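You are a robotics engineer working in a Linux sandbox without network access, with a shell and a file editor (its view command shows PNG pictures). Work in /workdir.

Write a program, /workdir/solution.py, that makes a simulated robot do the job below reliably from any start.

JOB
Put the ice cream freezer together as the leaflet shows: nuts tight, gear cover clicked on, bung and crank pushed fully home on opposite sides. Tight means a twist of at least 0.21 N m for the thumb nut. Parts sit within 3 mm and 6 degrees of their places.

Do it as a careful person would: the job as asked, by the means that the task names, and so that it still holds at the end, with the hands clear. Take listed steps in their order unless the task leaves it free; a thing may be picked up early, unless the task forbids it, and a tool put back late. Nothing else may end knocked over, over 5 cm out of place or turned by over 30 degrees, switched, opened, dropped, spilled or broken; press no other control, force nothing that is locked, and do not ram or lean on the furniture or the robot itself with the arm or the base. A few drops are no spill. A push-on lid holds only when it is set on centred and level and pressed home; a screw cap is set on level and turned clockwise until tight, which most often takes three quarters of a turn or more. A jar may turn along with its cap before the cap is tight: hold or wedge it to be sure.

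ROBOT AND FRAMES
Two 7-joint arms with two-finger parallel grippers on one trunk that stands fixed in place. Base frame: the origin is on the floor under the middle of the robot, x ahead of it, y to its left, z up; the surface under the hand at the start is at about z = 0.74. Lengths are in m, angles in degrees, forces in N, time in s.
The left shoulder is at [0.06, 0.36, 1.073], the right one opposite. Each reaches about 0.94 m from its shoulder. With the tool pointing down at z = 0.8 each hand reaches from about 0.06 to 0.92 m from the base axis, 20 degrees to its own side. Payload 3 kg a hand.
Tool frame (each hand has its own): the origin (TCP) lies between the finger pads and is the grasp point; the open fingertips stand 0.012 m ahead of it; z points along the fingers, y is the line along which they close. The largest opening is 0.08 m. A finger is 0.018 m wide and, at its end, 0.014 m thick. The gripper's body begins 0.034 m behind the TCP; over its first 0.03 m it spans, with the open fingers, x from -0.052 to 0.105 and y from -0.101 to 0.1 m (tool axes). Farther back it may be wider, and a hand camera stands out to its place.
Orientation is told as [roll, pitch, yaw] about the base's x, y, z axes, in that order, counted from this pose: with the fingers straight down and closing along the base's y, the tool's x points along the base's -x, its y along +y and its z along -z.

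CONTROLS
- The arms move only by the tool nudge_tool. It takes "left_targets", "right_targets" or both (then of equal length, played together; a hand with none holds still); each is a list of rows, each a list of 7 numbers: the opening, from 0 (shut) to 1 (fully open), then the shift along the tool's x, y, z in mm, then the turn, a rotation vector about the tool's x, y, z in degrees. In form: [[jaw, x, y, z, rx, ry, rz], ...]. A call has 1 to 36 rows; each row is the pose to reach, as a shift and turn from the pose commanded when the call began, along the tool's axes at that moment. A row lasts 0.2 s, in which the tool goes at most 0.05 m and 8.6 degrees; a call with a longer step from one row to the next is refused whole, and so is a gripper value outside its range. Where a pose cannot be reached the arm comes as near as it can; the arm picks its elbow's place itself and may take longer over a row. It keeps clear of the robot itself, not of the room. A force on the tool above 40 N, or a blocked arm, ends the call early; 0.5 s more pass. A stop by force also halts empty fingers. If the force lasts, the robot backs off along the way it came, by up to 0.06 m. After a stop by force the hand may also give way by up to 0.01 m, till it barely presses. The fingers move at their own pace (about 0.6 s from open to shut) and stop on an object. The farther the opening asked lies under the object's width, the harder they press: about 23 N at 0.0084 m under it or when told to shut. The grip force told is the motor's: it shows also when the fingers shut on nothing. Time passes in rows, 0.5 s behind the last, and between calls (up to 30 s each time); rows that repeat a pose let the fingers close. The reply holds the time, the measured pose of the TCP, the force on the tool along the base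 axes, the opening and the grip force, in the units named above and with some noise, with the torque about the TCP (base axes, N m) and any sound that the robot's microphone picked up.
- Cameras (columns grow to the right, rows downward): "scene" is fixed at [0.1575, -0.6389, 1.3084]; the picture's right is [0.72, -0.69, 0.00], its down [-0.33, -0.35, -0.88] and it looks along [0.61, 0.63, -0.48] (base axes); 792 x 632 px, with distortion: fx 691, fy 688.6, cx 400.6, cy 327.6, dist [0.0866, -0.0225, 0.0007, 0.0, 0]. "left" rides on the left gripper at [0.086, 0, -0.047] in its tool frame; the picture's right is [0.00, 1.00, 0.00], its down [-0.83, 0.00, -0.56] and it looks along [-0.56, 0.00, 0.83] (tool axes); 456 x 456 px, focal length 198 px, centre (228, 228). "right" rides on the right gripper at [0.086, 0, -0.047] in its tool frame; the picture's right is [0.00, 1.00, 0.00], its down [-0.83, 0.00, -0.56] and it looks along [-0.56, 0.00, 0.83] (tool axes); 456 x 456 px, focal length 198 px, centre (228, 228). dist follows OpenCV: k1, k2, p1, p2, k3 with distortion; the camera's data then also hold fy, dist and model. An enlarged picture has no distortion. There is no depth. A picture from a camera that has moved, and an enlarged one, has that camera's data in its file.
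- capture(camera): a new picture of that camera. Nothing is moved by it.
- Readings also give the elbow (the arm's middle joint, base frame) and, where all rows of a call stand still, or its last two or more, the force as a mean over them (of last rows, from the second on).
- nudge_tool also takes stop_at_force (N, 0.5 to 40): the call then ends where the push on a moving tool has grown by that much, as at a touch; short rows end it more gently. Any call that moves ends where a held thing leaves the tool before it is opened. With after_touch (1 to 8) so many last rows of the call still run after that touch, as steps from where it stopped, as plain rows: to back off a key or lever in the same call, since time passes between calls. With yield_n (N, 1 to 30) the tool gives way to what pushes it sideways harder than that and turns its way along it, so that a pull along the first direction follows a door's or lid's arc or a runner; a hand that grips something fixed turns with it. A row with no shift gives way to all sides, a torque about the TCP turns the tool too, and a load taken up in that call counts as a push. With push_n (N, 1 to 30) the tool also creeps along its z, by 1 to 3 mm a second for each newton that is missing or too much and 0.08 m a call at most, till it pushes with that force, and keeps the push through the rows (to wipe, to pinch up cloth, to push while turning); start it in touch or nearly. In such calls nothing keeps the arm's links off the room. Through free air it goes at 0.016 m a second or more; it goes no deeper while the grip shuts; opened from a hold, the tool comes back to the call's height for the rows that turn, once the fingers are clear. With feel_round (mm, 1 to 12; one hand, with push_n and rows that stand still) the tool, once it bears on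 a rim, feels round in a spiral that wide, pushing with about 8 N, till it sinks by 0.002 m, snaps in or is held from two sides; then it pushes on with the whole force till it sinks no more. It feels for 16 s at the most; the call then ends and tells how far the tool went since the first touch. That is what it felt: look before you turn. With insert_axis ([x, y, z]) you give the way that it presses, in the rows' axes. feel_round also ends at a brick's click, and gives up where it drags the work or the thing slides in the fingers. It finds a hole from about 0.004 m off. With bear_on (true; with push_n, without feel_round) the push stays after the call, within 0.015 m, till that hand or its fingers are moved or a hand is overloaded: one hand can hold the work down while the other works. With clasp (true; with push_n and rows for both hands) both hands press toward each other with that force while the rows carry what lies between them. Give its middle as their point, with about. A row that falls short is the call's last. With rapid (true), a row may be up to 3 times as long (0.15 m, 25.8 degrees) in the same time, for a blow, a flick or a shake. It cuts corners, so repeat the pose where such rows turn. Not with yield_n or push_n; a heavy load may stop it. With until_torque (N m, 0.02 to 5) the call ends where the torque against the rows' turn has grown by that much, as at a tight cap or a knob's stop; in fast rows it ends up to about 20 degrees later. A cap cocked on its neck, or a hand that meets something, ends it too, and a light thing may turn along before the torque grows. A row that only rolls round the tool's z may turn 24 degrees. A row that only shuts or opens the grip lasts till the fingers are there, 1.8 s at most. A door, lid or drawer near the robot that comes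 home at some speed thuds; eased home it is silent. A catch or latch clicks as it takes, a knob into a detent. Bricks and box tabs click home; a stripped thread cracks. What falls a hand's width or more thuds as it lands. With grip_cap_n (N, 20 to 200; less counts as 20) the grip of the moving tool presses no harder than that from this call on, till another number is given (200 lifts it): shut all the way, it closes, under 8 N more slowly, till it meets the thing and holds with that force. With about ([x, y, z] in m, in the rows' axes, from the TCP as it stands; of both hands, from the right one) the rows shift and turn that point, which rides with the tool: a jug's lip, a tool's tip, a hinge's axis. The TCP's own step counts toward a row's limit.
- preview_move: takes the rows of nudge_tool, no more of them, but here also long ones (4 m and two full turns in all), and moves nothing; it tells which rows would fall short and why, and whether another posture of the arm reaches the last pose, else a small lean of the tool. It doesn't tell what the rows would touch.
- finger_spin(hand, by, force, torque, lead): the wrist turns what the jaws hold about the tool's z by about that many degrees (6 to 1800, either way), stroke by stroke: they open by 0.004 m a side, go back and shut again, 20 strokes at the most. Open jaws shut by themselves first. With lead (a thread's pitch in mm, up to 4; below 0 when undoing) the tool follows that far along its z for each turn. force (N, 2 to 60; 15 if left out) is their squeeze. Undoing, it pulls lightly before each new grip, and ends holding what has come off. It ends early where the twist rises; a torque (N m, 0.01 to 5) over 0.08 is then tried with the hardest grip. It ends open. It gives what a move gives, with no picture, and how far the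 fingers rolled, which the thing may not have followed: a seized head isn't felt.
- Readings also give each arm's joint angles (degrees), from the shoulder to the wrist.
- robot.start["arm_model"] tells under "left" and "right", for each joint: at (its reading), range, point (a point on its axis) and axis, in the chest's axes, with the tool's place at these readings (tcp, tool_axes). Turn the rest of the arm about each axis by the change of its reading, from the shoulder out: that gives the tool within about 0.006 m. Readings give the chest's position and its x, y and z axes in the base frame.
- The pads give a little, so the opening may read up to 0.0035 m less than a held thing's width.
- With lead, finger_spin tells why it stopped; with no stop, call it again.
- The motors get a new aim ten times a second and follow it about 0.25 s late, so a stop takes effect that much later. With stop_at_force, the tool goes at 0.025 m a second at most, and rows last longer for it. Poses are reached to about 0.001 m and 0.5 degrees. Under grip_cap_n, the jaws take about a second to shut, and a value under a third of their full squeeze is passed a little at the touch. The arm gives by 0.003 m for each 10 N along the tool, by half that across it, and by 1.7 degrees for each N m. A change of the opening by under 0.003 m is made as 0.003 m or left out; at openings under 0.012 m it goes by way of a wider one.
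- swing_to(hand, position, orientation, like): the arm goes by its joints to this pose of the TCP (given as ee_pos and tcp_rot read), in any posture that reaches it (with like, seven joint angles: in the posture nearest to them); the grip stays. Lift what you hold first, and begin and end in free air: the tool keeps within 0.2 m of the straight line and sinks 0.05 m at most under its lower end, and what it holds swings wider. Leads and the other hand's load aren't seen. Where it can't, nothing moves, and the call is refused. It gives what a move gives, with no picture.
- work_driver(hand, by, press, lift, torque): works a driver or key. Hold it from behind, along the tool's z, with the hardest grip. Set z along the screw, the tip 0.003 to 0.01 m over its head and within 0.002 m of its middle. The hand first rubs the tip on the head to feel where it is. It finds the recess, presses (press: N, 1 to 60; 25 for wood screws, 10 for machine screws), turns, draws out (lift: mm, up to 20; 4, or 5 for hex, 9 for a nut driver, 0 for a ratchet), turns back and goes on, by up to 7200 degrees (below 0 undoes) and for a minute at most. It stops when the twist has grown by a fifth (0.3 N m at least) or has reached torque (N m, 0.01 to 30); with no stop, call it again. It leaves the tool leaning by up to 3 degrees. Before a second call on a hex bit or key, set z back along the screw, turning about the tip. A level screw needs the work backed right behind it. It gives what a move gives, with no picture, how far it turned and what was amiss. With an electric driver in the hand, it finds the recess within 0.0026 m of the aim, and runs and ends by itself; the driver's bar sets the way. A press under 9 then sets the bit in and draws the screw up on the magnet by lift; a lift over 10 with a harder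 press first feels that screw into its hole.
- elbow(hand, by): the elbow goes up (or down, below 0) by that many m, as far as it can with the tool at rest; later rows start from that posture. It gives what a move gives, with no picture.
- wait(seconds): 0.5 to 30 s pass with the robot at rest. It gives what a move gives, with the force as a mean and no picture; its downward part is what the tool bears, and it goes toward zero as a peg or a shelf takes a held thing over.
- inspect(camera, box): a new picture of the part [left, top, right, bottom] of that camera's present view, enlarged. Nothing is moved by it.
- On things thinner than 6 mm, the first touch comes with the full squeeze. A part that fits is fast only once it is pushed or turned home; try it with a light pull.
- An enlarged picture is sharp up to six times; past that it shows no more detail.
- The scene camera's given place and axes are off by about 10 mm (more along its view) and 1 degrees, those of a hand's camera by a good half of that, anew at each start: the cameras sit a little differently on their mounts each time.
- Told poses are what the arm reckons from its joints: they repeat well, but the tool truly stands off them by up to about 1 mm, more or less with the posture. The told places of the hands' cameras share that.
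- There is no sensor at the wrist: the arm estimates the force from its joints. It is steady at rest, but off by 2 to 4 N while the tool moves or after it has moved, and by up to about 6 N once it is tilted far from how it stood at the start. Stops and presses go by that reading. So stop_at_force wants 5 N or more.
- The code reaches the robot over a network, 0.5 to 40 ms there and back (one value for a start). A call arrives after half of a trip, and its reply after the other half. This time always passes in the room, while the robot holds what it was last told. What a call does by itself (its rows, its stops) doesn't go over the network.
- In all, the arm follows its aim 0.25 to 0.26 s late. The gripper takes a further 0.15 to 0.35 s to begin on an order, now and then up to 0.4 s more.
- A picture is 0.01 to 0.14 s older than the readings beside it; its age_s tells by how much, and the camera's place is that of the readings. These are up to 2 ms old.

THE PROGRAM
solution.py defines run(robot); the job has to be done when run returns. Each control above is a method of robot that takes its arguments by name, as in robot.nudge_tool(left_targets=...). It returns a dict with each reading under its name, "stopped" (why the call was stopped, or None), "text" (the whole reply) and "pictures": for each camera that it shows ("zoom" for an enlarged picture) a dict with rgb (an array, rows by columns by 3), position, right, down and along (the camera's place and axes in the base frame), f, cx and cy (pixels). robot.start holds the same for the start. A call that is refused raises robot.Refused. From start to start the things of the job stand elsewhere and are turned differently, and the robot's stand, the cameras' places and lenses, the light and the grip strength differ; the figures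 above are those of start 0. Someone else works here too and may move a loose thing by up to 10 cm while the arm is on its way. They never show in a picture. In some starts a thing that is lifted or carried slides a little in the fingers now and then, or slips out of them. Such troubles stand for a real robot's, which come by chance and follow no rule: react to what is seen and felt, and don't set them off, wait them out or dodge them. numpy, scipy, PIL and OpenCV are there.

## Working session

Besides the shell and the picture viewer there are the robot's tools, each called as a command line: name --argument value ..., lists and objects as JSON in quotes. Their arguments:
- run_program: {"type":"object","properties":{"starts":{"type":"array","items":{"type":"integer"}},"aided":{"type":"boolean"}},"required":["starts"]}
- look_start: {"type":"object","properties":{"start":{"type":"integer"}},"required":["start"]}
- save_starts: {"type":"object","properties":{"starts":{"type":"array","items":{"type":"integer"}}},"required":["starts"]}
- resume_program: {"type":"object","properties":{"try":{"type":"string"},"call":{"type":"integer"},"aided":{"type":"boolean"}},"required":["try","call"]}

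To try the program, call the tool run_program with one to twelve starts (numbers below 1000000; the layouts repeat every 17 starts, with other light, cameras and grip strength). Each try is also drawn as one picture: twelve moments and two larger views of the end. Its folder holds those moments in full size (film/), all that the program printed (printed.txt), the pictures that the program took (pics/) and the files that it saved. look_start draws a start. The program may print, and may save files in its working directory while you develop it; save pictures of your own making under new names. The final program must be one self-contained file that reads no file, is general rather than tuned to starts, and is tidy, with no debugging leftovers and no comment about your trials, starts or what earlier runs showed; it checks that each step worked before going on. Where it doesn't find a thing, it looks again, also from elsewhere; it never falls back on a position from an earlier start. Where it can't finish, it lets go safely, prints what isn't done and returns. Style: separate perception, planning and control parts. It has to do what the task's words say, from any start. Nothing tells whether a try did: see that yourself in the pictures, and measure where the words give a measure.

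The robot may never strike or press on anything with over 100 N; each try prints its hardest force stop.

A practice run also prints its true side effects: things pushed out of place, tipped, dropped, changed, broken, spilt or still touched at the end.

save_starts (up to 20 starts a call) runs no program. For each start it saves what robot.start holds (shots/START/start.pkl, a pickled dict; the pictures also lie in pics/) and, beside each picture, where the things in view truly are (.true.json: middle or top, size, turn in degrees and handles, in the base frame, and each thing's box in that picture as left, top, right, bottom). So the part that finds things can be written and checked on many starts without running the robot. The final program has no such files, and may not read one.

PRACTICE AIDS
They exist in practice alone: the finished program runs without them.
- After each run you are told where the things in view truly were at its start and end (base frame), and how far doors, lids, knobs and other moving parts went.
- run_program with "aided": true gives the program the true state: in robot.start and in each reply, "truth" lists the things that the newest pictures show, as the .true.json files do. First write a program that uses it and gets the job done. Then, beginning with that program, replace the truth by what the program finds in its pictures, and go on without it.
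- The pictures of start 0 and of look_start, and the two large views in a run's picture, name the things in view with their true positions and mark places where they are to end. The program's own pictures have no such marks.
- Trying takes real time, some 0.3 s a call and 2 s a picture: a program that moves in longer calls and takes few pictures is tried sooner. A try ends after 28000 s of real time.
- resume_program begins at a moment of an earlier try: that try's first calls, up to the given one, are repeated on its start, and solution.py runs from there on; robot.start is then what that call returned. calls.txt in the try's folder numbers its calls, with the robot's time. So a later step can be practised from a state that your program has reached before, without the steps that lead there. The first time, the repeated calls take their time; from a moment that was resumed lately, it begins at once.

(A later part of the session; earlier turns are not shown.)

```bash
cd /workdir/dev; cat p3_perception.py
```

```text
# ----------------------------------------------------------------------------
# Perception: finds the parts in the hand cameras' pictures by colour and edges
# ----------------------------------------------------------------------------

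SIDES = ("left", "right")
TABLE = 0.74
TABLE_FRONT, FARTHEST, GRID_STEP = 0.52, 0.965, 4 * MM
TABLE_GRID = np.moveaxis(np.mgrid[TABLE_FRONT:1.1:GRID_STEP, -0.53:0.73:GRID_STEP], 0, -1)
CAMERA = pose((0.086, 0, -0.047), np.c_[Y, unit((-0.827, 0, -0.562)), unit((-0.562, 0, 0.827))])
CAMERA_SIZE, CAMERA_FOCAL = 456, 198.0
MOUNT_SPREAD = np.array([5 * MM] * 3 + [0.01] * 3)
ARM_SPREAD = 0.4 * MM
CHANCE = 0.3
COLOURS = ("wood", "brass", "green", "red", "steel", "dark")


def spread(xy=0.0, z=0.0, tilt=0.0, yaw=0.0):
    """How far a pose may be off, given in mm and degrees."""
    return np.r_[np.broadcast_to(xy, 2) * MM, z * MM, np.radians(np.broadcast_to(tilt, 2)), np.radians(yaw)] + 1e-6


def lattice(one_way, other_way, reach):
    """Shifts along two directions, 2 mm apart."""
    ticks = np.arange(-reach, reach + MM, 2 * MM)
    return np.array([a * one_way + b * other_way for a in ticks for b in ticks])


def ramp(value, low, high):
    return np.clip((value - low) / (high - low), 0, 1)


def blobs(cue, radius, contrast):
    """How much each place of the table's grid shows the cue, less that share of what its surroundings show."""
    inner, outer = (cv2.GaussianBlur(cue, (0, 0), size * radius / GRID_STEP) for size in (0.6, 1.6))
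    return inner - contrast * outer


def summits(evidence, count, least, spacing):
    """The places of the table's grid with the most evidence, at least that far apart."""
    found = []
    while len(found) < count and evidence.max() > least:
        found.append(TABLE_GRID[np.unravel_index(evidence.argmax(), evidence.shape)])
        evidence = evidence * (np.linalg.norm(TABLE_GRID - found[-1], axis=2) >= spacing)
    return found


@dataclass(eq=False)
class Thing:
    """A part and what is known of its place. It rests on its carrier: the table, a hand or a part.

    It looks the same after a turn by its period (0: any turn). Its mark is a patch of plain colour
    to search for. It usually lies in its rest; after a fall it may lie turned by one of its tumbles.
    The edges of a landmark help to place its carrier.
    """

    name: str
    shape: Shape
    period: float = 0
    mark: tuple = (0, 0, 0)
    mark_radius: float = 0
    mark_colour: str = ""
    tumbles: tuple = ()
    rest: np.ndarray = field(default_factory=pose)
    landmark: bool = False
    carrier: object = None
    local: np.ndarray = None

    @property
    def known(self):
        return self.local is not None and getattr(self.carrier, "known", True)

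    @property
    def pose(self):
        return self.local if self.carrier is None else self.carrier.pose @ self.local

    @property
    def position(self):
        return self.pose[:3, 3]

    @property
    def spot(self):
        """Where its mark is."""
        return apply(self.pose, np.array(self.mark) * MM)

    @property
    def outline(self):
        return apply(self.pose, np.vstack(self.shape.hulls()))

    @property
    def yaw(self):
        return heading(self.pose @ inverse(self.rest))

    @property
    def rests(self):
        corners = np.vstack(self.shape.hulls())
        return [self.rest] + [moved(turned, -apply(turned, corners)[:, 2].min() * Z) for turned in self.tumbles]

    @property
    def tumbled(self):
        """Whether it lies loose, but not in its usual rest on the table."""
        base = self.pose @ inverse(self.rest)
        return self.carrier is None and (lean(base) > 4 or abs(base[2, 3] - TABLE) > 3 * MM)

    @property
    def holder(self):
        """The side of the hand that holds it, if any."""
        return getattr(self.carrier, "side", None)

    @property
    def kind(self):
        return self.name.split()[-1]

    def put(self, where, carrier=None):
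        self.carrier = carrier
        self.local = where if carrier is None else inverse(carrier.pose) @ where

    def lying(self, x, y, yaw, rest=None):
        """Its pose on the table, with its mark at x, y."""
        rest = self.rest if rest is None else rest
        mark = apply(rest, np.array(self.mark) * MM)
        return flat(x, y, TABLE, yaw) @ shift(-mark[0], -mark[1]) @ rest


def make_things():
    def tipped(*angles, spins=(0,)):
        return tuple(turn(Y, angle) @ turn(Z, spin) for angle in angles for spin in spins)

    things = [
        Thing("tub", tub_shape(), 360, (0, 0, 120), 70, "wood"),
        Thing("frame", frame_shape(), 360, (0, 0, 12), 34, "green", tipped(176)),
        Thing("cover", cover_shape(), 0, (0, 0, 22), 30, "green", tipped(132, 180)),
        Thing("crank", crank_shape(), 360, (60, 0, -72), 12, "red", (turn(X, -90),), shift(z=12 * MM) @ turn(X, 90)),
        Thing("block", block_shape(), 90, (0, 0, 21), 42, "wood"),
        Thing("dasher", dasher_shape(), 180, (0, 0, 66), 30, "wood", tipped(90, spins=range(0, 180, 30)), shift(z=4 * MM)),
        Thing("can", can_shape(), 0, (0, 0, 140), 40, "dark", tipped(90)),
        Thing("lid", lid_shape(), 0, (0, 0, 12), 46, "steel", tipped(155, 180)),
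        Thing("gear", gear_shape(), 90, (0, 0, 8), 26, "brass", tipped(133, spins=(0, 45)) + tipped(180)),
        Thing("bung", bung_shape(), 360, (-4, 0, 16), 11, "wood", tipped(-90)),
        Thing("first nut", nut_shape(), 0, (0, 0, 13), 12, "brass", tipped(90, 180)),
        Thing("second nut", nut_shape(), 0, (0, 0, 13), 12, "brass", tipped(90, 180)),
    ]
    for name, side in (("first stud", 1), ("second stud", -1)):
        things.append(Thing(name, stud_shape(), landmark=True, carrier=things[0], local=shift(y=side * STUD_SPAN * MM)))
    return {thing.name: thing for thing in things}


@dataclass(eq=False)
class Stance:
    """Where the hands stood for some pictures, and how far the camera's arm was truly off."""

    side: str
    tools: dict
    gaps: dict
    offset: np.ndarray = field(default_factory=lambda: np.zeros(3))


class View:
    """One picture, with its colour and edge maps."""

    def __init__(self, picture, stance):
        self.stance, self.side = stance, stance.side
        self.rgb = np.asarray(picture["rgb"])
        axes = Rotation.from_matrix(np.c_[picture["right"], picture["down"], picture["along"]]).as_matrix()
        self.told = pose(picture["position"], axes)
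        self.focal, self.centre = picture["f"], np.array([picture["cx"], picture["cy"]]) - 0.5
        self.size = np.array(self.rgb.shape[1::-1])
        self.image = cv2.GaussianBlur(16 * np.sqrt(self.rgb.astype(np.float32) + 4), (0, 0), 0.8)
        self.noise = float(np.median(np.linalg.norm(self.image[::3, 2::3] - self.image[::3, :-2:3], axis=2))) / 2
        self.table_colour = None
        self._colours, self._edges, self._reduced = None, None, {}

    def reduced(self, factor):
        """The same picture with fewer pixels."""
        if factor <= 1:
            return self
        if factor not in self._reduced:
            size = self.size // factor
            rgb = cv2.resize(self.rgb[:size[1] * factor, :size[0] * factor], size, interpolation=cv2.INTER_AREA)
            cx, cy = (self.centre + 0.5) / factor
            right, down, along, position = self.told[:3].T
            view = View(dict(rgb=rgb, right=right, down=down, along=along, position=position,
                             f=self.focal / factor, cx=cx, cy=cy), self.stance)
            view.table_colour, view.noise = self.table_colour, self.noise
            self._reduced[factor] = view
        return self._reduced[factor]

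    def logs(self):
        """Red against green, blue against green, and brightness."""
        v = np.log(cv2.GaussianBlur(self.rgb.astype(np.float32), (0, 0), 0.7) + 6)
        return np.dstack([v[..., 0] - v[..., 1], v[..., 2] - v[..., 1], v.max(2)])

    def colour(self, name):
        if self._colours is None:
            logs = self.logs()
            a, b = logs[..., 0] - self.table_colour[0], logs[..., 1] - self.table_colour[1]
            bare = (abs(a) < 0.04) & (abs(b) < 0.04)
            light = logs[..., 2] - (np.median(logs[..., 2][bare]) if bare.mean() > 0.05 else self.table_colour[2])
            red = ramp(a + b, 0.3, 0.55)
            grey = ramp(a - b, 0.04, 0.1) * (1 - ramp(a - b, 0.3, 0.45)) * ramp(a, -0.04, 0.0)
            maps = {
                "wood": ramp(a, 0.08, 0.16) * ramp(-b, 0.1, 0.2) * (1 - ramp(-a - b, 0.25, 0.45)) * (1 - red),
                "brass": ramp(a, -0.02, 0.06) * ramp(-b, 0.15, 0.3) * ramp(-a - b, 0.08, 0.22),
                "green": ramp(-a, 0.02, 0.12) * ramp(-b, 0.05, 0.13),
                "red": red,
                "steel": grey * ramp(light, -0.45, -0.15),
                "dark": grey * ramp(-light, 0.1, 0.45),
            }
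            maps["brass"] = np.maximum(maps["brass"], 0.5 * ramp(self.rgb[..., :2].min(2), 235, 250))
            self._colours = {key: (255 * value).astype(np.uint8) for key, value in maps.items()}
        return self._colours[name]

    def edge_maps(self):
        """How strong an edge runs near each pixel, for eight directions of its normal."""
        if self._edges is None:
            gx, gy = (cv2.Sobel(self.image, cv2.CV_32F, i, 1 - i, scale=1 / 8) for i in (1, 0))
            xx, xy, yy = (gx * gx).sum(2), (gx * gy).sum(2), (gy * gy).sum(2)
            angles = np.arange(8) * np.pi / 8
            along = [np.sqrt(np.maximum(c * c * xx + 2 * c * s * xy + s * s * yy, 0))
                     for c, s in zip(np.cos(angles), np.sin(angles))]
            maps = [np.sqrt(ramp(along[k] - along[k - 4], 1.5 * self.noise, 1.5 * self.noise + 14)) for k in range(8)]
            self._edges = np.array([cv2.GaussianBlur(255 * m, (0, 0), 1.2) for m in maps]).astype(np.uint8)
        return self._edges

    def pixels(self, local):
        return local[..., :2] / np.maximum(local[..., 2:], 1e-3) * self.focal + self.centre

    def inside(self, uv, margin=3):
        return ((uv >= margin) & (uv < self.size - 1 - margin)).all(-1)

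    def lookup(self, uv):
        at = np.clip(np.rint(uv), 0, self.size - 1).astype(int)
        return at[..., 1], at[..., 0]


@dataclass
class Edges:
    """The edges of one part as measured in one picture."""

    thing: Thing
    view: View
    points: np.ndarray
    pixels: np.ndarray
    normals: np.ndarray
    found: np.ndarray
    scale: float


class Scene:
    """What is known of all parts and of the cameras' true places on the hands."""

    def __init__(self):
        self.things = make_things()
        self.mounts = {side: np.zeros(6) for side in SIDES}
        self.table_colours = {}

    def __getitem__(self, name):
        return self.things[name]

    def known(self, but=()):
        return [thing for thing in self.things.values() if thing.known and thing not in but]

    def pieces(self, thing):
        """The part and what it carries, each with its pose in the part's frame."""
        carried = {other: other.local for other in self.things.values() if other.carrier is thing}
        return {thing: np.eye(4), **carried}

    def view(self, picture, stance):
        view = View(picture, stance)
        if view.side not in self.table_colours:
            grid = np.mgrid[0.55:0.9:0.005, -0.5:0.7:0.005].reshape(2, -1).T
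            uv = self.project(view, np.c_[grid, np.full(len(grid), TABLE)])
            samples = view.logs()[view.lookup(uv[view.inside(uv) & (uv[:, 1] < 0.6 * view.size[1])])]
            self.table_colours[view.side] = np.median(samples, axis=0)
        view.table_colour = self.table_colours[view.side]
        return view

    def camera(self, view):
        return moved(view.told @ twist(self.mounts[view.side]), view.stance.offset)

    def project(self, view, points):
        return view.pixels(apply(inverse(self.camera(view)), points))

    def tool(self, view, side):
        tool = view.stance.tools[side]
        return moved(tool, view.stance.offset) if side == view.side else tool

    def pose_in(self, view, thing):
        return self.tool(view, thing.holder) @ thing.local if thing.holder else thing.pose

    def solids(self, view, but=()):
        found = [(thing.shape, self.pose_in(view, thing)) for thing in self.known(but)]
        for side in SIDES:
            found.append((hand_shape(round(view.stance.gaps[side], 3), side != view.side), self.tool(view, side)))
        return found

    def visible(self, view, thing, where, points):
        """Which of the part's points show in the picture when it stands there."""
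        eye, world = self.camera(view)[:3, 3], apply(where, points)
        seen = view.inside(self.project(view, world))
        pieces = self.pieces(thing)
        for shape, at in [(piece.shape, where @ local) for piece, local in pieces.items()] + self.solids(view, pieces):
            if seen.any():
                back = inverse(at)
                seen[seen] = ~shape.hides(apply(back, world[seen]), apply(back, eye))
        return seen

    def edge_points(self, view, thing, where):
        eye, found = self.camera(view)[:3, 3], []
        for piece, local in self.pieces(thing).items():
            if piece is thing or piece.landmark:
                points, tangents = piece.shape.edges(apply(inverse(where @ local), eye))
                found.append((apply(local, points), tangents @ local[:3, :3].T))
        points, tangents = map(np.vstack, zip(*found))
        seen = self.visible(view, thing, where, points)
        return points[seen], tangents[seen]

    def face_points(self, view, thing, where):
        points, normals, colours = thing.shape.skin()
        toward = unit(apply(inverse(where), self.camera(view)[:3, 3]) - points)
        facing = np.random.RandomState(0).permutation(np.flatnonzero((toward * normals).sum(1) > 0.3))
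        chosen = np.concatenate([facing[colours[facing] == name][:150] for name in COLOURS])
        chosen = chosen[self.visible(view, thing, where, points[chosen])]
        return points[chosen], colours[chosen]

    def normals(self, view, where, points, tangents):
        uv = self.project(view, apply(where, points))
        along = unit(self.project(view, apply(where, points + 0.1 * MM * tangents)) - uv)
        return uv, np.c_[-along[:, 1], along[:, 0]]

    def scale(self, view, point):
        """Pixels to the metre at that point."""
        return view.focal / max(apply(inverse(self.camera(view)), point)[2], 0.02)

    # Searching

    def uncovered(self, view, thing):
        """Where in the picture no other part and no hand is."""
        free = np.ones(view.rgb.shape[:2], np.uint8)
        for shape, at in self.solids(view, but=[thing]):
            for corners in shape.hulls():
                local = apply(inverse(self.camera(view)) @ at, corners)
                if (local[:, 2] > 0.01).sum() > 2:
                    cv2.fillConvexPoly(free, cv2.convexHull(view.pixels(local[local[:, 2] > 0.01]).astype(np.int32)), 0)
< truncated lines 346-472 >
...the part lies near that place."""
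        found, (centre, radius) = [], thing.shape.ball()
        for rest in thing.rests:
            yaws = np.arange(0, (thing.period or 1) if abs(rest[2, 2]) > 0.99 else 360, 10)
            for quarter in np.split(yaws, max(len(yaws) // 9, 1)):
                thing.put(None)
                thing.put(self.search_near(replace(thing, mark=centre / MM), views, place, 0.6 * radius, rest, quarter))
                self.fit({thing: spread(xy=10, z=6, tilt=8, yaw=15)}, views, (4, 3, 2, 1.5, 1, 0.7))
                hits, count = np.add(self.edge_hits(thing, views), self.face_hits(thing, views))
                sunk = ramp(TABLE - thing.outline[:, 2].min(), 2 * MM, 5 * MM)
                found.append(((1 - sunk) * hits - 0.55 * count, thing.pose))
        thing.put(max(found, key=lambda option: option[0])[1])
        if not thing.tumbled:
            thing.put(thing.lying(*thing.spot[:2], thing.yaw))
        if not self.shows(thing, views):
            thing.put(None)
        return thing.known

    def confirm(self, thing, views, reach=8 * MM, angle=12):
        """Measures a part on the table anew; tells whether it still lies about where it was."""
        before, rest = thing.pose, moved(thing.pose, -TABLE * Z)
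        yaws = np.arange(-angle, angle + 1, 4) if thing.period or thing.tumbled else [0]
        place, yaw = self.best_near(thing, views, thing.spot[:2], reach, yaws, rest)
        thing.put(thing.lying(*place, yaw, rest), thing.carrier)
        self.fit({thing: self.on_table(thing)}, views, (4, 2.5, 1.5, 0.8), arm_spread=1e-6)
        if not self.shows(thing, views):
            thing.put(before, thing.carrier)
            return False
        return True

    def track(self, thing, views, freedom, turns=(), offsets=np.zeros((1, 3)), enough=0.85):
        """Measures a part near its pose; tells whether it shows there.

        Where too few of its edges fit, the best of these other poses and shifts take over if they fit clearly better.
        """
        def refit(where):
            thing.put(where, thing.carrier)
            self.fit({thing: freedom}, views, (3, 2, 1, 0.6), arm_spread=1e-6)
            hits, count = self.edge_hits(thing, views)
            return hits - CHANCE * count, hits > enough * count > 0, thing.pose

        before = thing.pose
        support, sure, best = refit(before)
        if turns and not sure:
            support = 1.12 * max(support, 0) + 3
            scores = np.array([self.match(thing, views, where, offsets) for where in turns])
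            for i in np.argsort(-scores.max(1))[:3]:
                other, sure, where = refit(moved(turns[i], offsets[scores[i].argmax()]))
                if other > support:
                    support, best = other, where
        thing.put(best, thing.carrier)
        if not self.shows(thing, views):
            thing.put(before, thing.carrier)
            return False
        return True

    def track_tub(self, views, reach):
        """Measures the tub, which may have slid that far."""
        tub = self["tub"]
        tub.put(tub.lying(*tub.position[:2], tub.yaw))
        if not reach:
            return self.track(tub, views, spread(xy=1.5, z=1, tilt=0.3, yaw=0.7))
        turns = [tub.pose @ turn(Z, angle) for angle in np.linspace(-500, 500, 9) * reach]
        freedom = spread(xy=3, z=1, tilt=0.3, yaw=2)
        return self.track(tub, views, freedom, turns, lattice(X, Y, reach), 0.8) and self.agreement(tub, views)[0] > 0.58

    def track_load(self, thing, views, swing=30):
        """Measures how a part sits between the fingers, where it may have slid or swung; the crank also rolls on its hub."""
        tool, rolls = thing.carrier.pose, (-8, -5, -2.5, 2.5, 5, 8) if thing.kind == "crank" else ()
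        turns = [tool @ turn(axis, angle) @ thing.local for axis, angles in ((Y, range(-swing, swing + 1, 6)), (X, rolls)) for angle in angles]
        freedom = spread(xy=(1.5, 0.5), z=1.0, tilt=(1.0, 3.0), yaw=0.7 if rolls else 2.0)
        return self.track(thing, views, freedom, turns, lattice(tool[:3, 0], tool[:3, 2], 12 * MM))

    def track_fitted(self, thing, views, way=None):
        """Measures a part on the tub: across its seat and, if its way in is given, along that."""
        freedom = spread(xy=1.5, z=0.3, yaw=3 if thing.period else 0)
        if way is None:
            return self.track(thing, views, freedom)
        freedom[:3] += 2 * MM * abs(way)
        turns = [thing.pose @ turn(Z, angle) for angle in (range(-42, 45, 6) if 0 < thing.period < 360 else [0])]
        across = lattice(*np.linalg.svd([way])[2][1:], 2 * MM)
        return self.track(thing, views, freedom, turns, np.vstack([across + depth * MM * way for depth in np.arange(-30, 3, 1.5)]))

    def shows(self, thing, views):
        edges, colour = self.agreement(thing, views)
        return edges > 0.65 or (edges > 0.5 and colour > 0.3)

    def best_views(self, views, point, count):
        showing = [view for view in views if view.inside(self.project(view, point), 12)]
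        return sorted(showing, key=lambda view: -self.scale(view, point))[:count]

    @staticmethod
    def on_table(thing):
        return spread(xy=10, yaw=15 if thing.period or thing.tumbled else 0)

    # Fitting

    def measure(self, view, thing, reach):
        """Finds the part's edges in the picture, at most this many mm from where they are expected."""
        where = self.pose_in(view, thing)
        points, tangents = self.edge_points(view, thing, where)
        if len(points) < 6:
            return None
        uv, normals = self.normals(view, where, points, tangents)
        scale = self.scale(view, apply(where, points.mean(0)))
        span = int(max(2, reach * MM * scale)) + 1
        steps = np.arange(-span - 1, span + 2)
        profile = 0
        for aside in range(-2, 3):
            at = uv[:, None] + steps[None, :, None] * normals[:, None] + aside * normals[:, None, ::-1] * (1, -1)
            profile = profile + cv2.remap(view.image, at.astype(np.float32), None, cv2.INTER_LINEAR,
                                          borderMode=cv2.BORDER_REPLICATE) / 5
        slope, steps = np.linalg.norm(profile[:, 2:] - profile[:, :-2], axis=2) / 2, steps[2:-2]
        before, here, after = slope[:, :-2], slope[:, 1:-1], slope[:, 2:]
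        peak = (here > before) & (here >= after) & (here > 0.7 + 1.5 * view.noise)
        merit = peak * np.sqrt(here) * np.exp(-0.5 * (steps / (0.6 * span)) ** 2)
        at = np.arange(len(points)), merit.argmax(1)
        fine = np.clip(0.5 * (before[at] - after[at]) / (before[at] - 2 * here[at] + after[at] - 1e-6), -0.5, 0.5)
        return Edges(thing, view, points, uv + (steps[at[1]] + fine)[:, None] * normals, normals, merit[at] > 0, scale)

    def misses(self, edges):
        """How far the model's edges lie from the measured ones, in m."""
        world = apply(self.pose_in(edges.view, edges.thing), edges.points)
        return ((self.project(edges.view, world) - edges.pixels) * edges.normals).sum(1) / edges.scale

    def fit(self, spreads, views, reaches, calibrate=False, arm_spread=ARM_SPREAD):
        """Moves the parts, within their spreads, onto their edges in the pictures.

        A held part moves in its hand's frame. With calibrate, the cameras' mounts are fitted too.
        """
        things, stances = list(spreads), list(dict.fromkeys(view.stance for view in views))
        columns = {thing: 12 + 6 * i + np.arange(6) for i, thing in enumerate(things)}
        columns.update({stance: 12 + 6 * len(things) + 3 * i + np.arange(3) for i, stance in enumerate(stances)})
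        columns.update({side: 6 * i + np.arange(6) for i, side in enumerate(SIDES)})
        mount_spread = MOUNT_SPREAD if calibrate else [1e-7] * 6
        prior = np.diag(np.concatenate([mount_spread, mount_spread, *spreads.values(), [arm_spread] * 3 * len(stances)]) ** -2.0)
        gone = np.concatenate([np.zeros(12 + 6 * len(things))] + [stance.offset for stance in stances])
        for reach in reaches:
            measured = [edges for view in views for thing in things if (edges := self.measure(view, thing, reach))]
            for loosening in (3.0, 1.5, 1.0):
                weight, pull = prior.copy(), -prior @ gone
                for edges in measured:
                    used, jacobian = self.jacobian(edges, columns)
                    miss = self.misses(edges)
                    grain = max(0.15 * MM, 0.4 / edges.scale)
                    trust = edges.found / (1 + (miss / loosening / max(1.5 * grain, reach * MM / 3)) ** 2) ** 2
                    trust /= grain ** 2 * (2 + len(miss) / 30)
                    weight[np.ix_(used, used)] += jacobian.T @ (jacobian * trust[:, None])
                    pull[used] -= jacobian.T @ (trust * miss)
                step = np.linalg.solve(weight, pull)
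                gone += step
                for side in SIDES:
                    self.mounts[side] = self.mounts[side] + calibrate * step[columns[side]]
                for stance in stances:
                    stance.offset = stance.offset + step[columns[stance]]
                for thing in things:
                    if thing.holder:
                        thing.local = twist(step[columns[thing]]) @ thing.local
                    else:
                        at = pose(thing.position)
                        thing.put(at @ twist(step[columns[thing]]) @ inverse(at) @ thing.pose, thing.carrier)

    def jacobian(self, edges, columns):
        view, thing = edges.view, edges.thing
        camera, where = self.camera(view), self.pose_in(view, thing)
        world = apply(where, edges.points)
        local = apply(inverse(camera), world)
        across = np.c_[edges.normals, -(edges.normals * local[:, :2]).sum(1) / local[:, 2]]
        across *= view.focal / local[:, 2:] / edges.scale
        way = across @ camera[:3, :3].T
        pivot = self.tool(view, thing.holder) if thing.holder else pose(where[:3, 3])
        jacobian = np.c_[way @ pivot[:3, :3], np.cross(world - pivot[:3, 3], way) @ pivot[:3, :3],
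                         -across, -np.cross(local, across), -way * (thing.holder != view.side)]
        return np.r_[columns[thing], columns[view.side], columns[view.stance]], jacobian

    def edge_hits(self, thing, views):
        """How many points of the part's edges the pictures bear out, and how many show; far ones count less."""
        hits = count = 0.0
        for view in views:
            if edges := self.measure(view, thing, 1.0):
                near = abs(self.misses(edges)) < max(0.6 * MM, 0.9 / edges.scale)
                weight = min(edges.scale / 2000, 1)
                hits, count = hits + weight * (edges.found & near).sum(), count + weight * len(near)
        return hits, count

    def face_hits(self, thing, views):
        """The same for the colours of its faces."""
        hits = count = 0.0
        for view in views:
            where = self.pose_in(view, thing)
            faces, colours = self.face_points(view, thing, where)
            rows, columns = view.lookup(self.project(view, apply(where, faces)))
            weight = min(self.scale(view, apply(where, thing.shape.ball()[0])) / 2000, 1)
            hits += weight * sum(view.colour(name)[row, column] / 255 for name, row, column in zip(colours, rows, columns))
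            count += weight * len(faces)
        return hits, count

    def agreement(self, thing, views):
        """The shares of the part's edges and of its faces that the pictures bear out."""
        return tuple(hits / (count + 2.5) for hits, count in (self.edge_hits(thing, views), self.face_hits(thing, views)))

    def align(self, things, views):
        """Shifts each stance till its pictures fit the parts best."""
        offsets = lattice(X, Y, 10 * MM)
        for stance in dict.fromkeys(view.stance for view in views):
            own = [view for view in views if view.stance is stance]
            scores = sum(self.match(thing, own, thing.pose, offsets) for thing in things)
            stance.offset = stance.offset - offsets[scores.argmax()]

    def calibrate(self, things, views):
        """Learns where the cameras truly sit from parts seen in several stances; tells whether all pictures agree."""
        spreads = {thing: self.on_table(thing) for thing in things}
        for _ in range(3):
            self.align(things, views)
            self.fit(spreads, views, (3, 2, 1), arm_spread=5 * MM)
            self.fit(spreads, views, (2, 2, 2, 1, 1, 0.7), calibrate=True)
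            counts = [np.sum([self.edge_hits(thing, [view]) for thing in things], axis=0) for view in views]
            if all(hits >= 0.58 * count for hits, count in counts):
                return True
        return False

    def find_tub(self, views):
        """Finds the tub and a first guess of the cameras' mounts; tells whether it was found."""
        tub = self["tub"]
        tub.put(None)
        for place in self.seeds(tub, views, 3):
            self.mounts = {side: np.zeros(6) for side in SIDES}
            for view in views:
                view.stance.offset = np.zeros(3)
            if not (showing := self.best_views(views, np.r_[place, TABLE + 0.12], 12)):
                continue
            stances = {view.stance: [other for other in showing if other.stance is view.stance] for view in showing}
            poses = [self.search_near(tub, group[:1], place) for group in stances.values()]
            yaws = np.array([heading(where) for where in poses])
            agreeing = abs(wrap(yaws[:, None] - yaws)) < 10
            yaw = yaws[agreeing.sum(1).argmax()]
            places = np.array([self.best_near(tub, group[:1], place, 30 * MM, [yaw])[0] for group in stances.values()])
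            tub.put(flat(*np.median(places, axis=0), TABLE, yaw))
            for stance, seen_at in zip(stances, places):
                stance.offset = np.r_[tub.position[:2] - seen_at, 0]
            spreads = {tub: self.on_table(tub)}
            self.fit(spreads, showing, (6, 4, 3, 2), arm_spread=10 * MM)
            self.count_staves(showing)
            self.fit(spreads, showing, (3, 2, 1), calibrate=True)
            if min(self.agreement(tub, showing)) >= 0.4:
                return True
            tub.put(None)
        return False


def box_round(points, margin=8 * MM):
    """The square of a hand camera's view that holds these points (in its frame); None if none shows."""
    points = points[points[:, 2] > 0.03]
    uv = points[:, :2] / points[:, 2:] * CAMERA_FOCAL + CAMERA_SIZE / 2
    if not ((uv > 0) & (uv < CAMERA_SIZE)).all(1).any():
        return None
    low, high = np.clip(uv.min(0), 0, CAMERA_SIZE), np.clip(uv.max(0), 0, CAMERA_SIZE)
    half = int(np.clip((high - low).max() / 2 + CAMERA_FOCAL * margin / points[:, 2].mean(), CAMERA_SIZE / 12, CAMERA_SIZE / 2))
    middle = np.clip(np.rint((low + high) / 2), half, CAMERA_SIZE - half)
    return [*(middle - half), *(middle + half)]
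```

View /tmp/a.png

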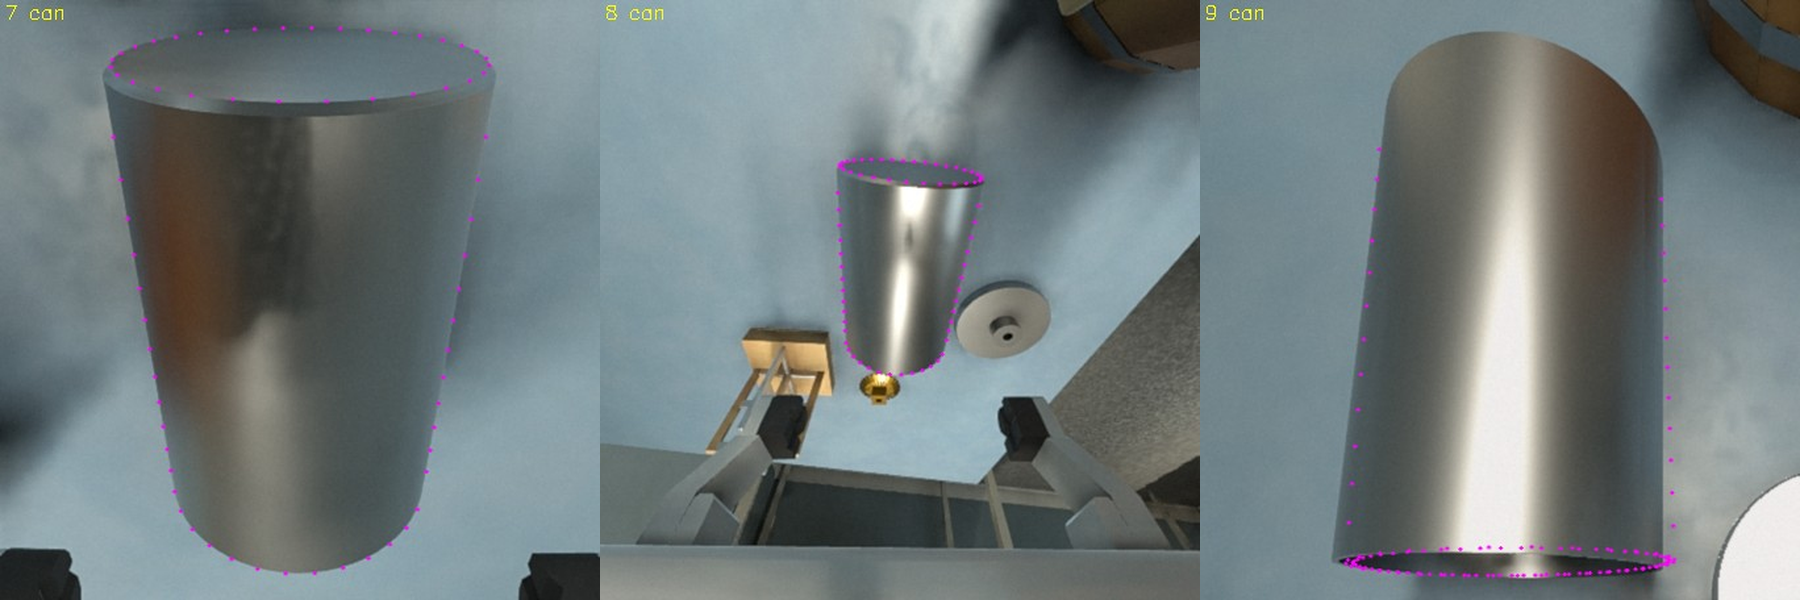

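```bash
cd /workdir/dev; sed -n 344,476p p3_perception.py
```

```text
                if (local[:, 2] > 0.01).sum() > 2:
                    cv2.fillConvexPoly(free, cv2.convexHull(view.pixels(local[local[:, 2] > 0.01]).astype(np.int32)), 0)
        return free

    def table_map(self, thing, views, height, cue):
        """The mean of a cue from the pictures at each point of the table's grid, at that height."""
        points = np.dstack([TABLE_GRID, np.full(TABLE_GRID.shape[:2], TABLE + height)])
        total = weight = 0.0
        for view in views:
            uv, free = self.project(view, points), self.uncovered(view, thing)
            usable = view.inside(uv) * free[view.lookup(uv)]
            total, weight = total + usable * cue(view, free)[view.lookup(uv)], weight + usable
        return total / (weight + 0.3)

    def seeds(self, thing, views, count):
        """The places on the table that best show the colour of the part's mark."""
        height = apply(thing.rest, np.array(thing.mark) * MM)[2]
        colour = self.table_map(thing, views, height, lambda view, _: view.colour(thing.mark_colour) / 255)
        evidence = blobs(colour, thing.mark_radius * MM, 0.5) * (TABLE_GRID[..., 0] < FARTHEST)
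        return summits(evidence, count, 0.03, max(thing.mark_radius, 18) * MM)

    def suspects(self, thing, views, near):
        """The places where a lost part is likeliest to lie.

        The can shows as a patch of grey. Round the others, crisp edges run all ways that no known part explains.
        """
        def corners(view, free):
            crisp = ramp(view.edge_maps() / 255, 0.6, 0.85) * cv2.erode(free, np.ones((9, 9), np.uint8))
            near_by = np.array([cv2.GaussianBlur(edges, (0, 0), 0.4 * thing.mark_radius) for edges in crisp])
            return np.minimum(near_by[:4], near_by[4:]).mean(0)

        radius, within = thing.mark_radius * MM, TABLE_GRID[..., 0] < FARTHEST
        if thing.kind == "can":
            grey = self.table_map(thing, views, 1.5 * radius, lambda view, _: view.colour("dark") / 255 + view.colour("steel") / 255)
            evidence, least = blobs(grey, radius, 1.0) * within, 0.1
        else:
            evidence, least = self.table_map(thing, views, radius / 2, corners) * within, 0.003
            evidence = cv2.GaussianBlur(evidence, (0, 0), 0.8 * radius / GRID_STEP, borderType=cv2.BORDER_CONSTANT)
        nearness = 1 / (1 + (np.linalg.norm(TABLE_GRID - near, axis=2) / 0.3) ** 2)
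        return summits(evidence * nearness, 2, least, thing.shape.ball()[1] + 0.02)

    def match(self, thing, views, where, offsets):
        """How well edges and colours fit the part there, for each of the shifts."""
        total, weight = np.zeros(len(offsets)), 0.0
        for view in views:
            view = view.reduced(round(self.scale(view, apply(where, thing.shape.ball()[0])) / 900))
            points, tangents = self.edge_points(view, thing, where)
            if len(points) < 12:
                continue
            normals = self.normals(view, where, points, tangents)[1]
            bins = np.rint(np.arctan2(normals[:, 1], normals[:, 0]) * 8 / np.pi).astype(int) % 8
            rows, columns = view.lookup(self.project(view, apply(where, points) + offsets[:, None]))
            score = view.edge_maps()[bins, rows, columns].mean(1) / 255
            faces, colours = self.face_points(view, thing, where)
            rows, columns = view.lookup(self.project(view, apply(where, faces) + offsets[:, None]))
            for name in set(colours):
                chosen = colours == name
                score += 0.5 * view.colour(name)[rows[:, chosen], columns[:, chosen]].sum(1) / 255 / len(faces)
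            share = len(points) * min(self.scale(view, where[:3, 3]), 1500)
            total, weight = total + share * score, weight + share
        return total / (weight + 1e-9)

    def best_near(self, thing, views, place, reach, yaws, rest=None):
        """The best place and yaw on the table for the part, with its mark within reach of that place."""
        ticks = np.linspace(-reach, reach, 2 * int(np.clip(reach / (2.5 * MM), 2, 20)) + 1)
        offsets = np.array([(x, y, 0) for x in ticks for y in ticks])
        scores = np.array([self.match(thing, views, thing.lying(*place, yaw, rest), offsets) for yaw in yaws])
        i, k = np.unravel_index(scores.argmax(), scores.shape)
        return place + offsets[k, :2], yaws[i]

    def search_near(self, thing, views, place, reach=10 * MM, rest=None, yaws=None):
        """The part's best pose near that place: about one of these yaws, or else any."""
        yaws = np.arange(0, thing.period or 1, 10) if yaws is None else yaws
        place, yaw = self.best_near(thing, views, place, max(0.5 * thing.mark_radius * MM, reach), yaws, rest)
        place, yaw = self.best_near(thing, views, place, 6 * MM, yaw + np.arange(-6, 7, 2) if len(yaws) > 1 else yaws, rest)
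        return thing.lying(*place, yaw, rest)

    def find(self, thing, views, last_seen=None):
        """Searches the whole table for the part, first round where it was last seen; tells whether it was found."""
        thing.put(None)
        best, best_score, places = None, 0.76, self.seeds(thing, views, 6)
        if last_seen is not None:
            showing = self.best_views(views, last_seen[:3, 3], 3)
            places.insert(0, self.best_near(thing, showing, last_seen[:2, 3], 0.11, [heading(last_seen)])[0])
        for place in places:
            where = self.search_near(thing, self.best_views(views, np.r_[place, TABLE], 3), place)
            thing.put(where)
            self.fit({thing: self.on_table(thing)}, views, (3, 2, 1))
            if thing.name == "tub":
                self.count_staves(views)
                self.fit({thing: self.on_table(thing)}, views, (3, 2, 1))
            edges, colour = self.agreement(thing, views)
            if edges > 0.4 and colour > 0.4 and edges + 0.5 * colour > best_score:
                best, best_score = thing.pose, edges + 0.5 * colour
            thing.put(None)
            if best_score > 1.0:
                break
        thing.put(best)
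        return thing.known

    def count_staves(self, views):
        """Turns the tub by whole staves till its lugs and its spout fit best."""
        tub = self["tub"]
        turns = [tub.pose @ turn(Z, 22.5 * k) for k in range(16)]
        tub.put(max(turns, key=lambda where: self.match(tub, views, where, np.zeros((1, 3)))[0]))

    def find_dasher(self, views):
        """Looks for the dasher upright in its block."""
        dasher, block = self["dasher"], self["block"]
        dasher.put(None)
        if block.known:
            views = self.best_views(views, block.position + 0.1 * Z, 3)
            dasher.put(self.search_near(dasher, views, block.position[:2]), block)
            self.fit({dasher: spread(xy=1, yaw=10)}, views, (3, 2, 1))
            if self.agreement(dasher, views)[0] < 0.35:
                dasher.put(None)
        return dasher.known

    def swap_wings(self, views):
        """Takes the dasher's steel wings for its wooden ones if the colours fit better so; tells whether it did."""
        dasher = self["dasher"]
        before, colour = dasher.local, self.agreement(dasher, views)[1]
        dasher.local = before @ turn(Z, 90)
        if self.agreement(dasher, views)[1] < colour + 0.05:
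            dasher.local = before
        return dasher.local is not before

    def identify(self, thing, views, place):
        """Finds out from close pictures whether and how the part lies near that place."""
        found, (centre, radius) = [], thing.shape.ball()
        for rest in thing.rests:
            yaws = np.arange(0, (thing.period or 1) if abs(rest[2, 2]) > 0.99 else 360, 10)
            for quarter in np.split(yaws, max(len(yaws) // 9, 1)):
```

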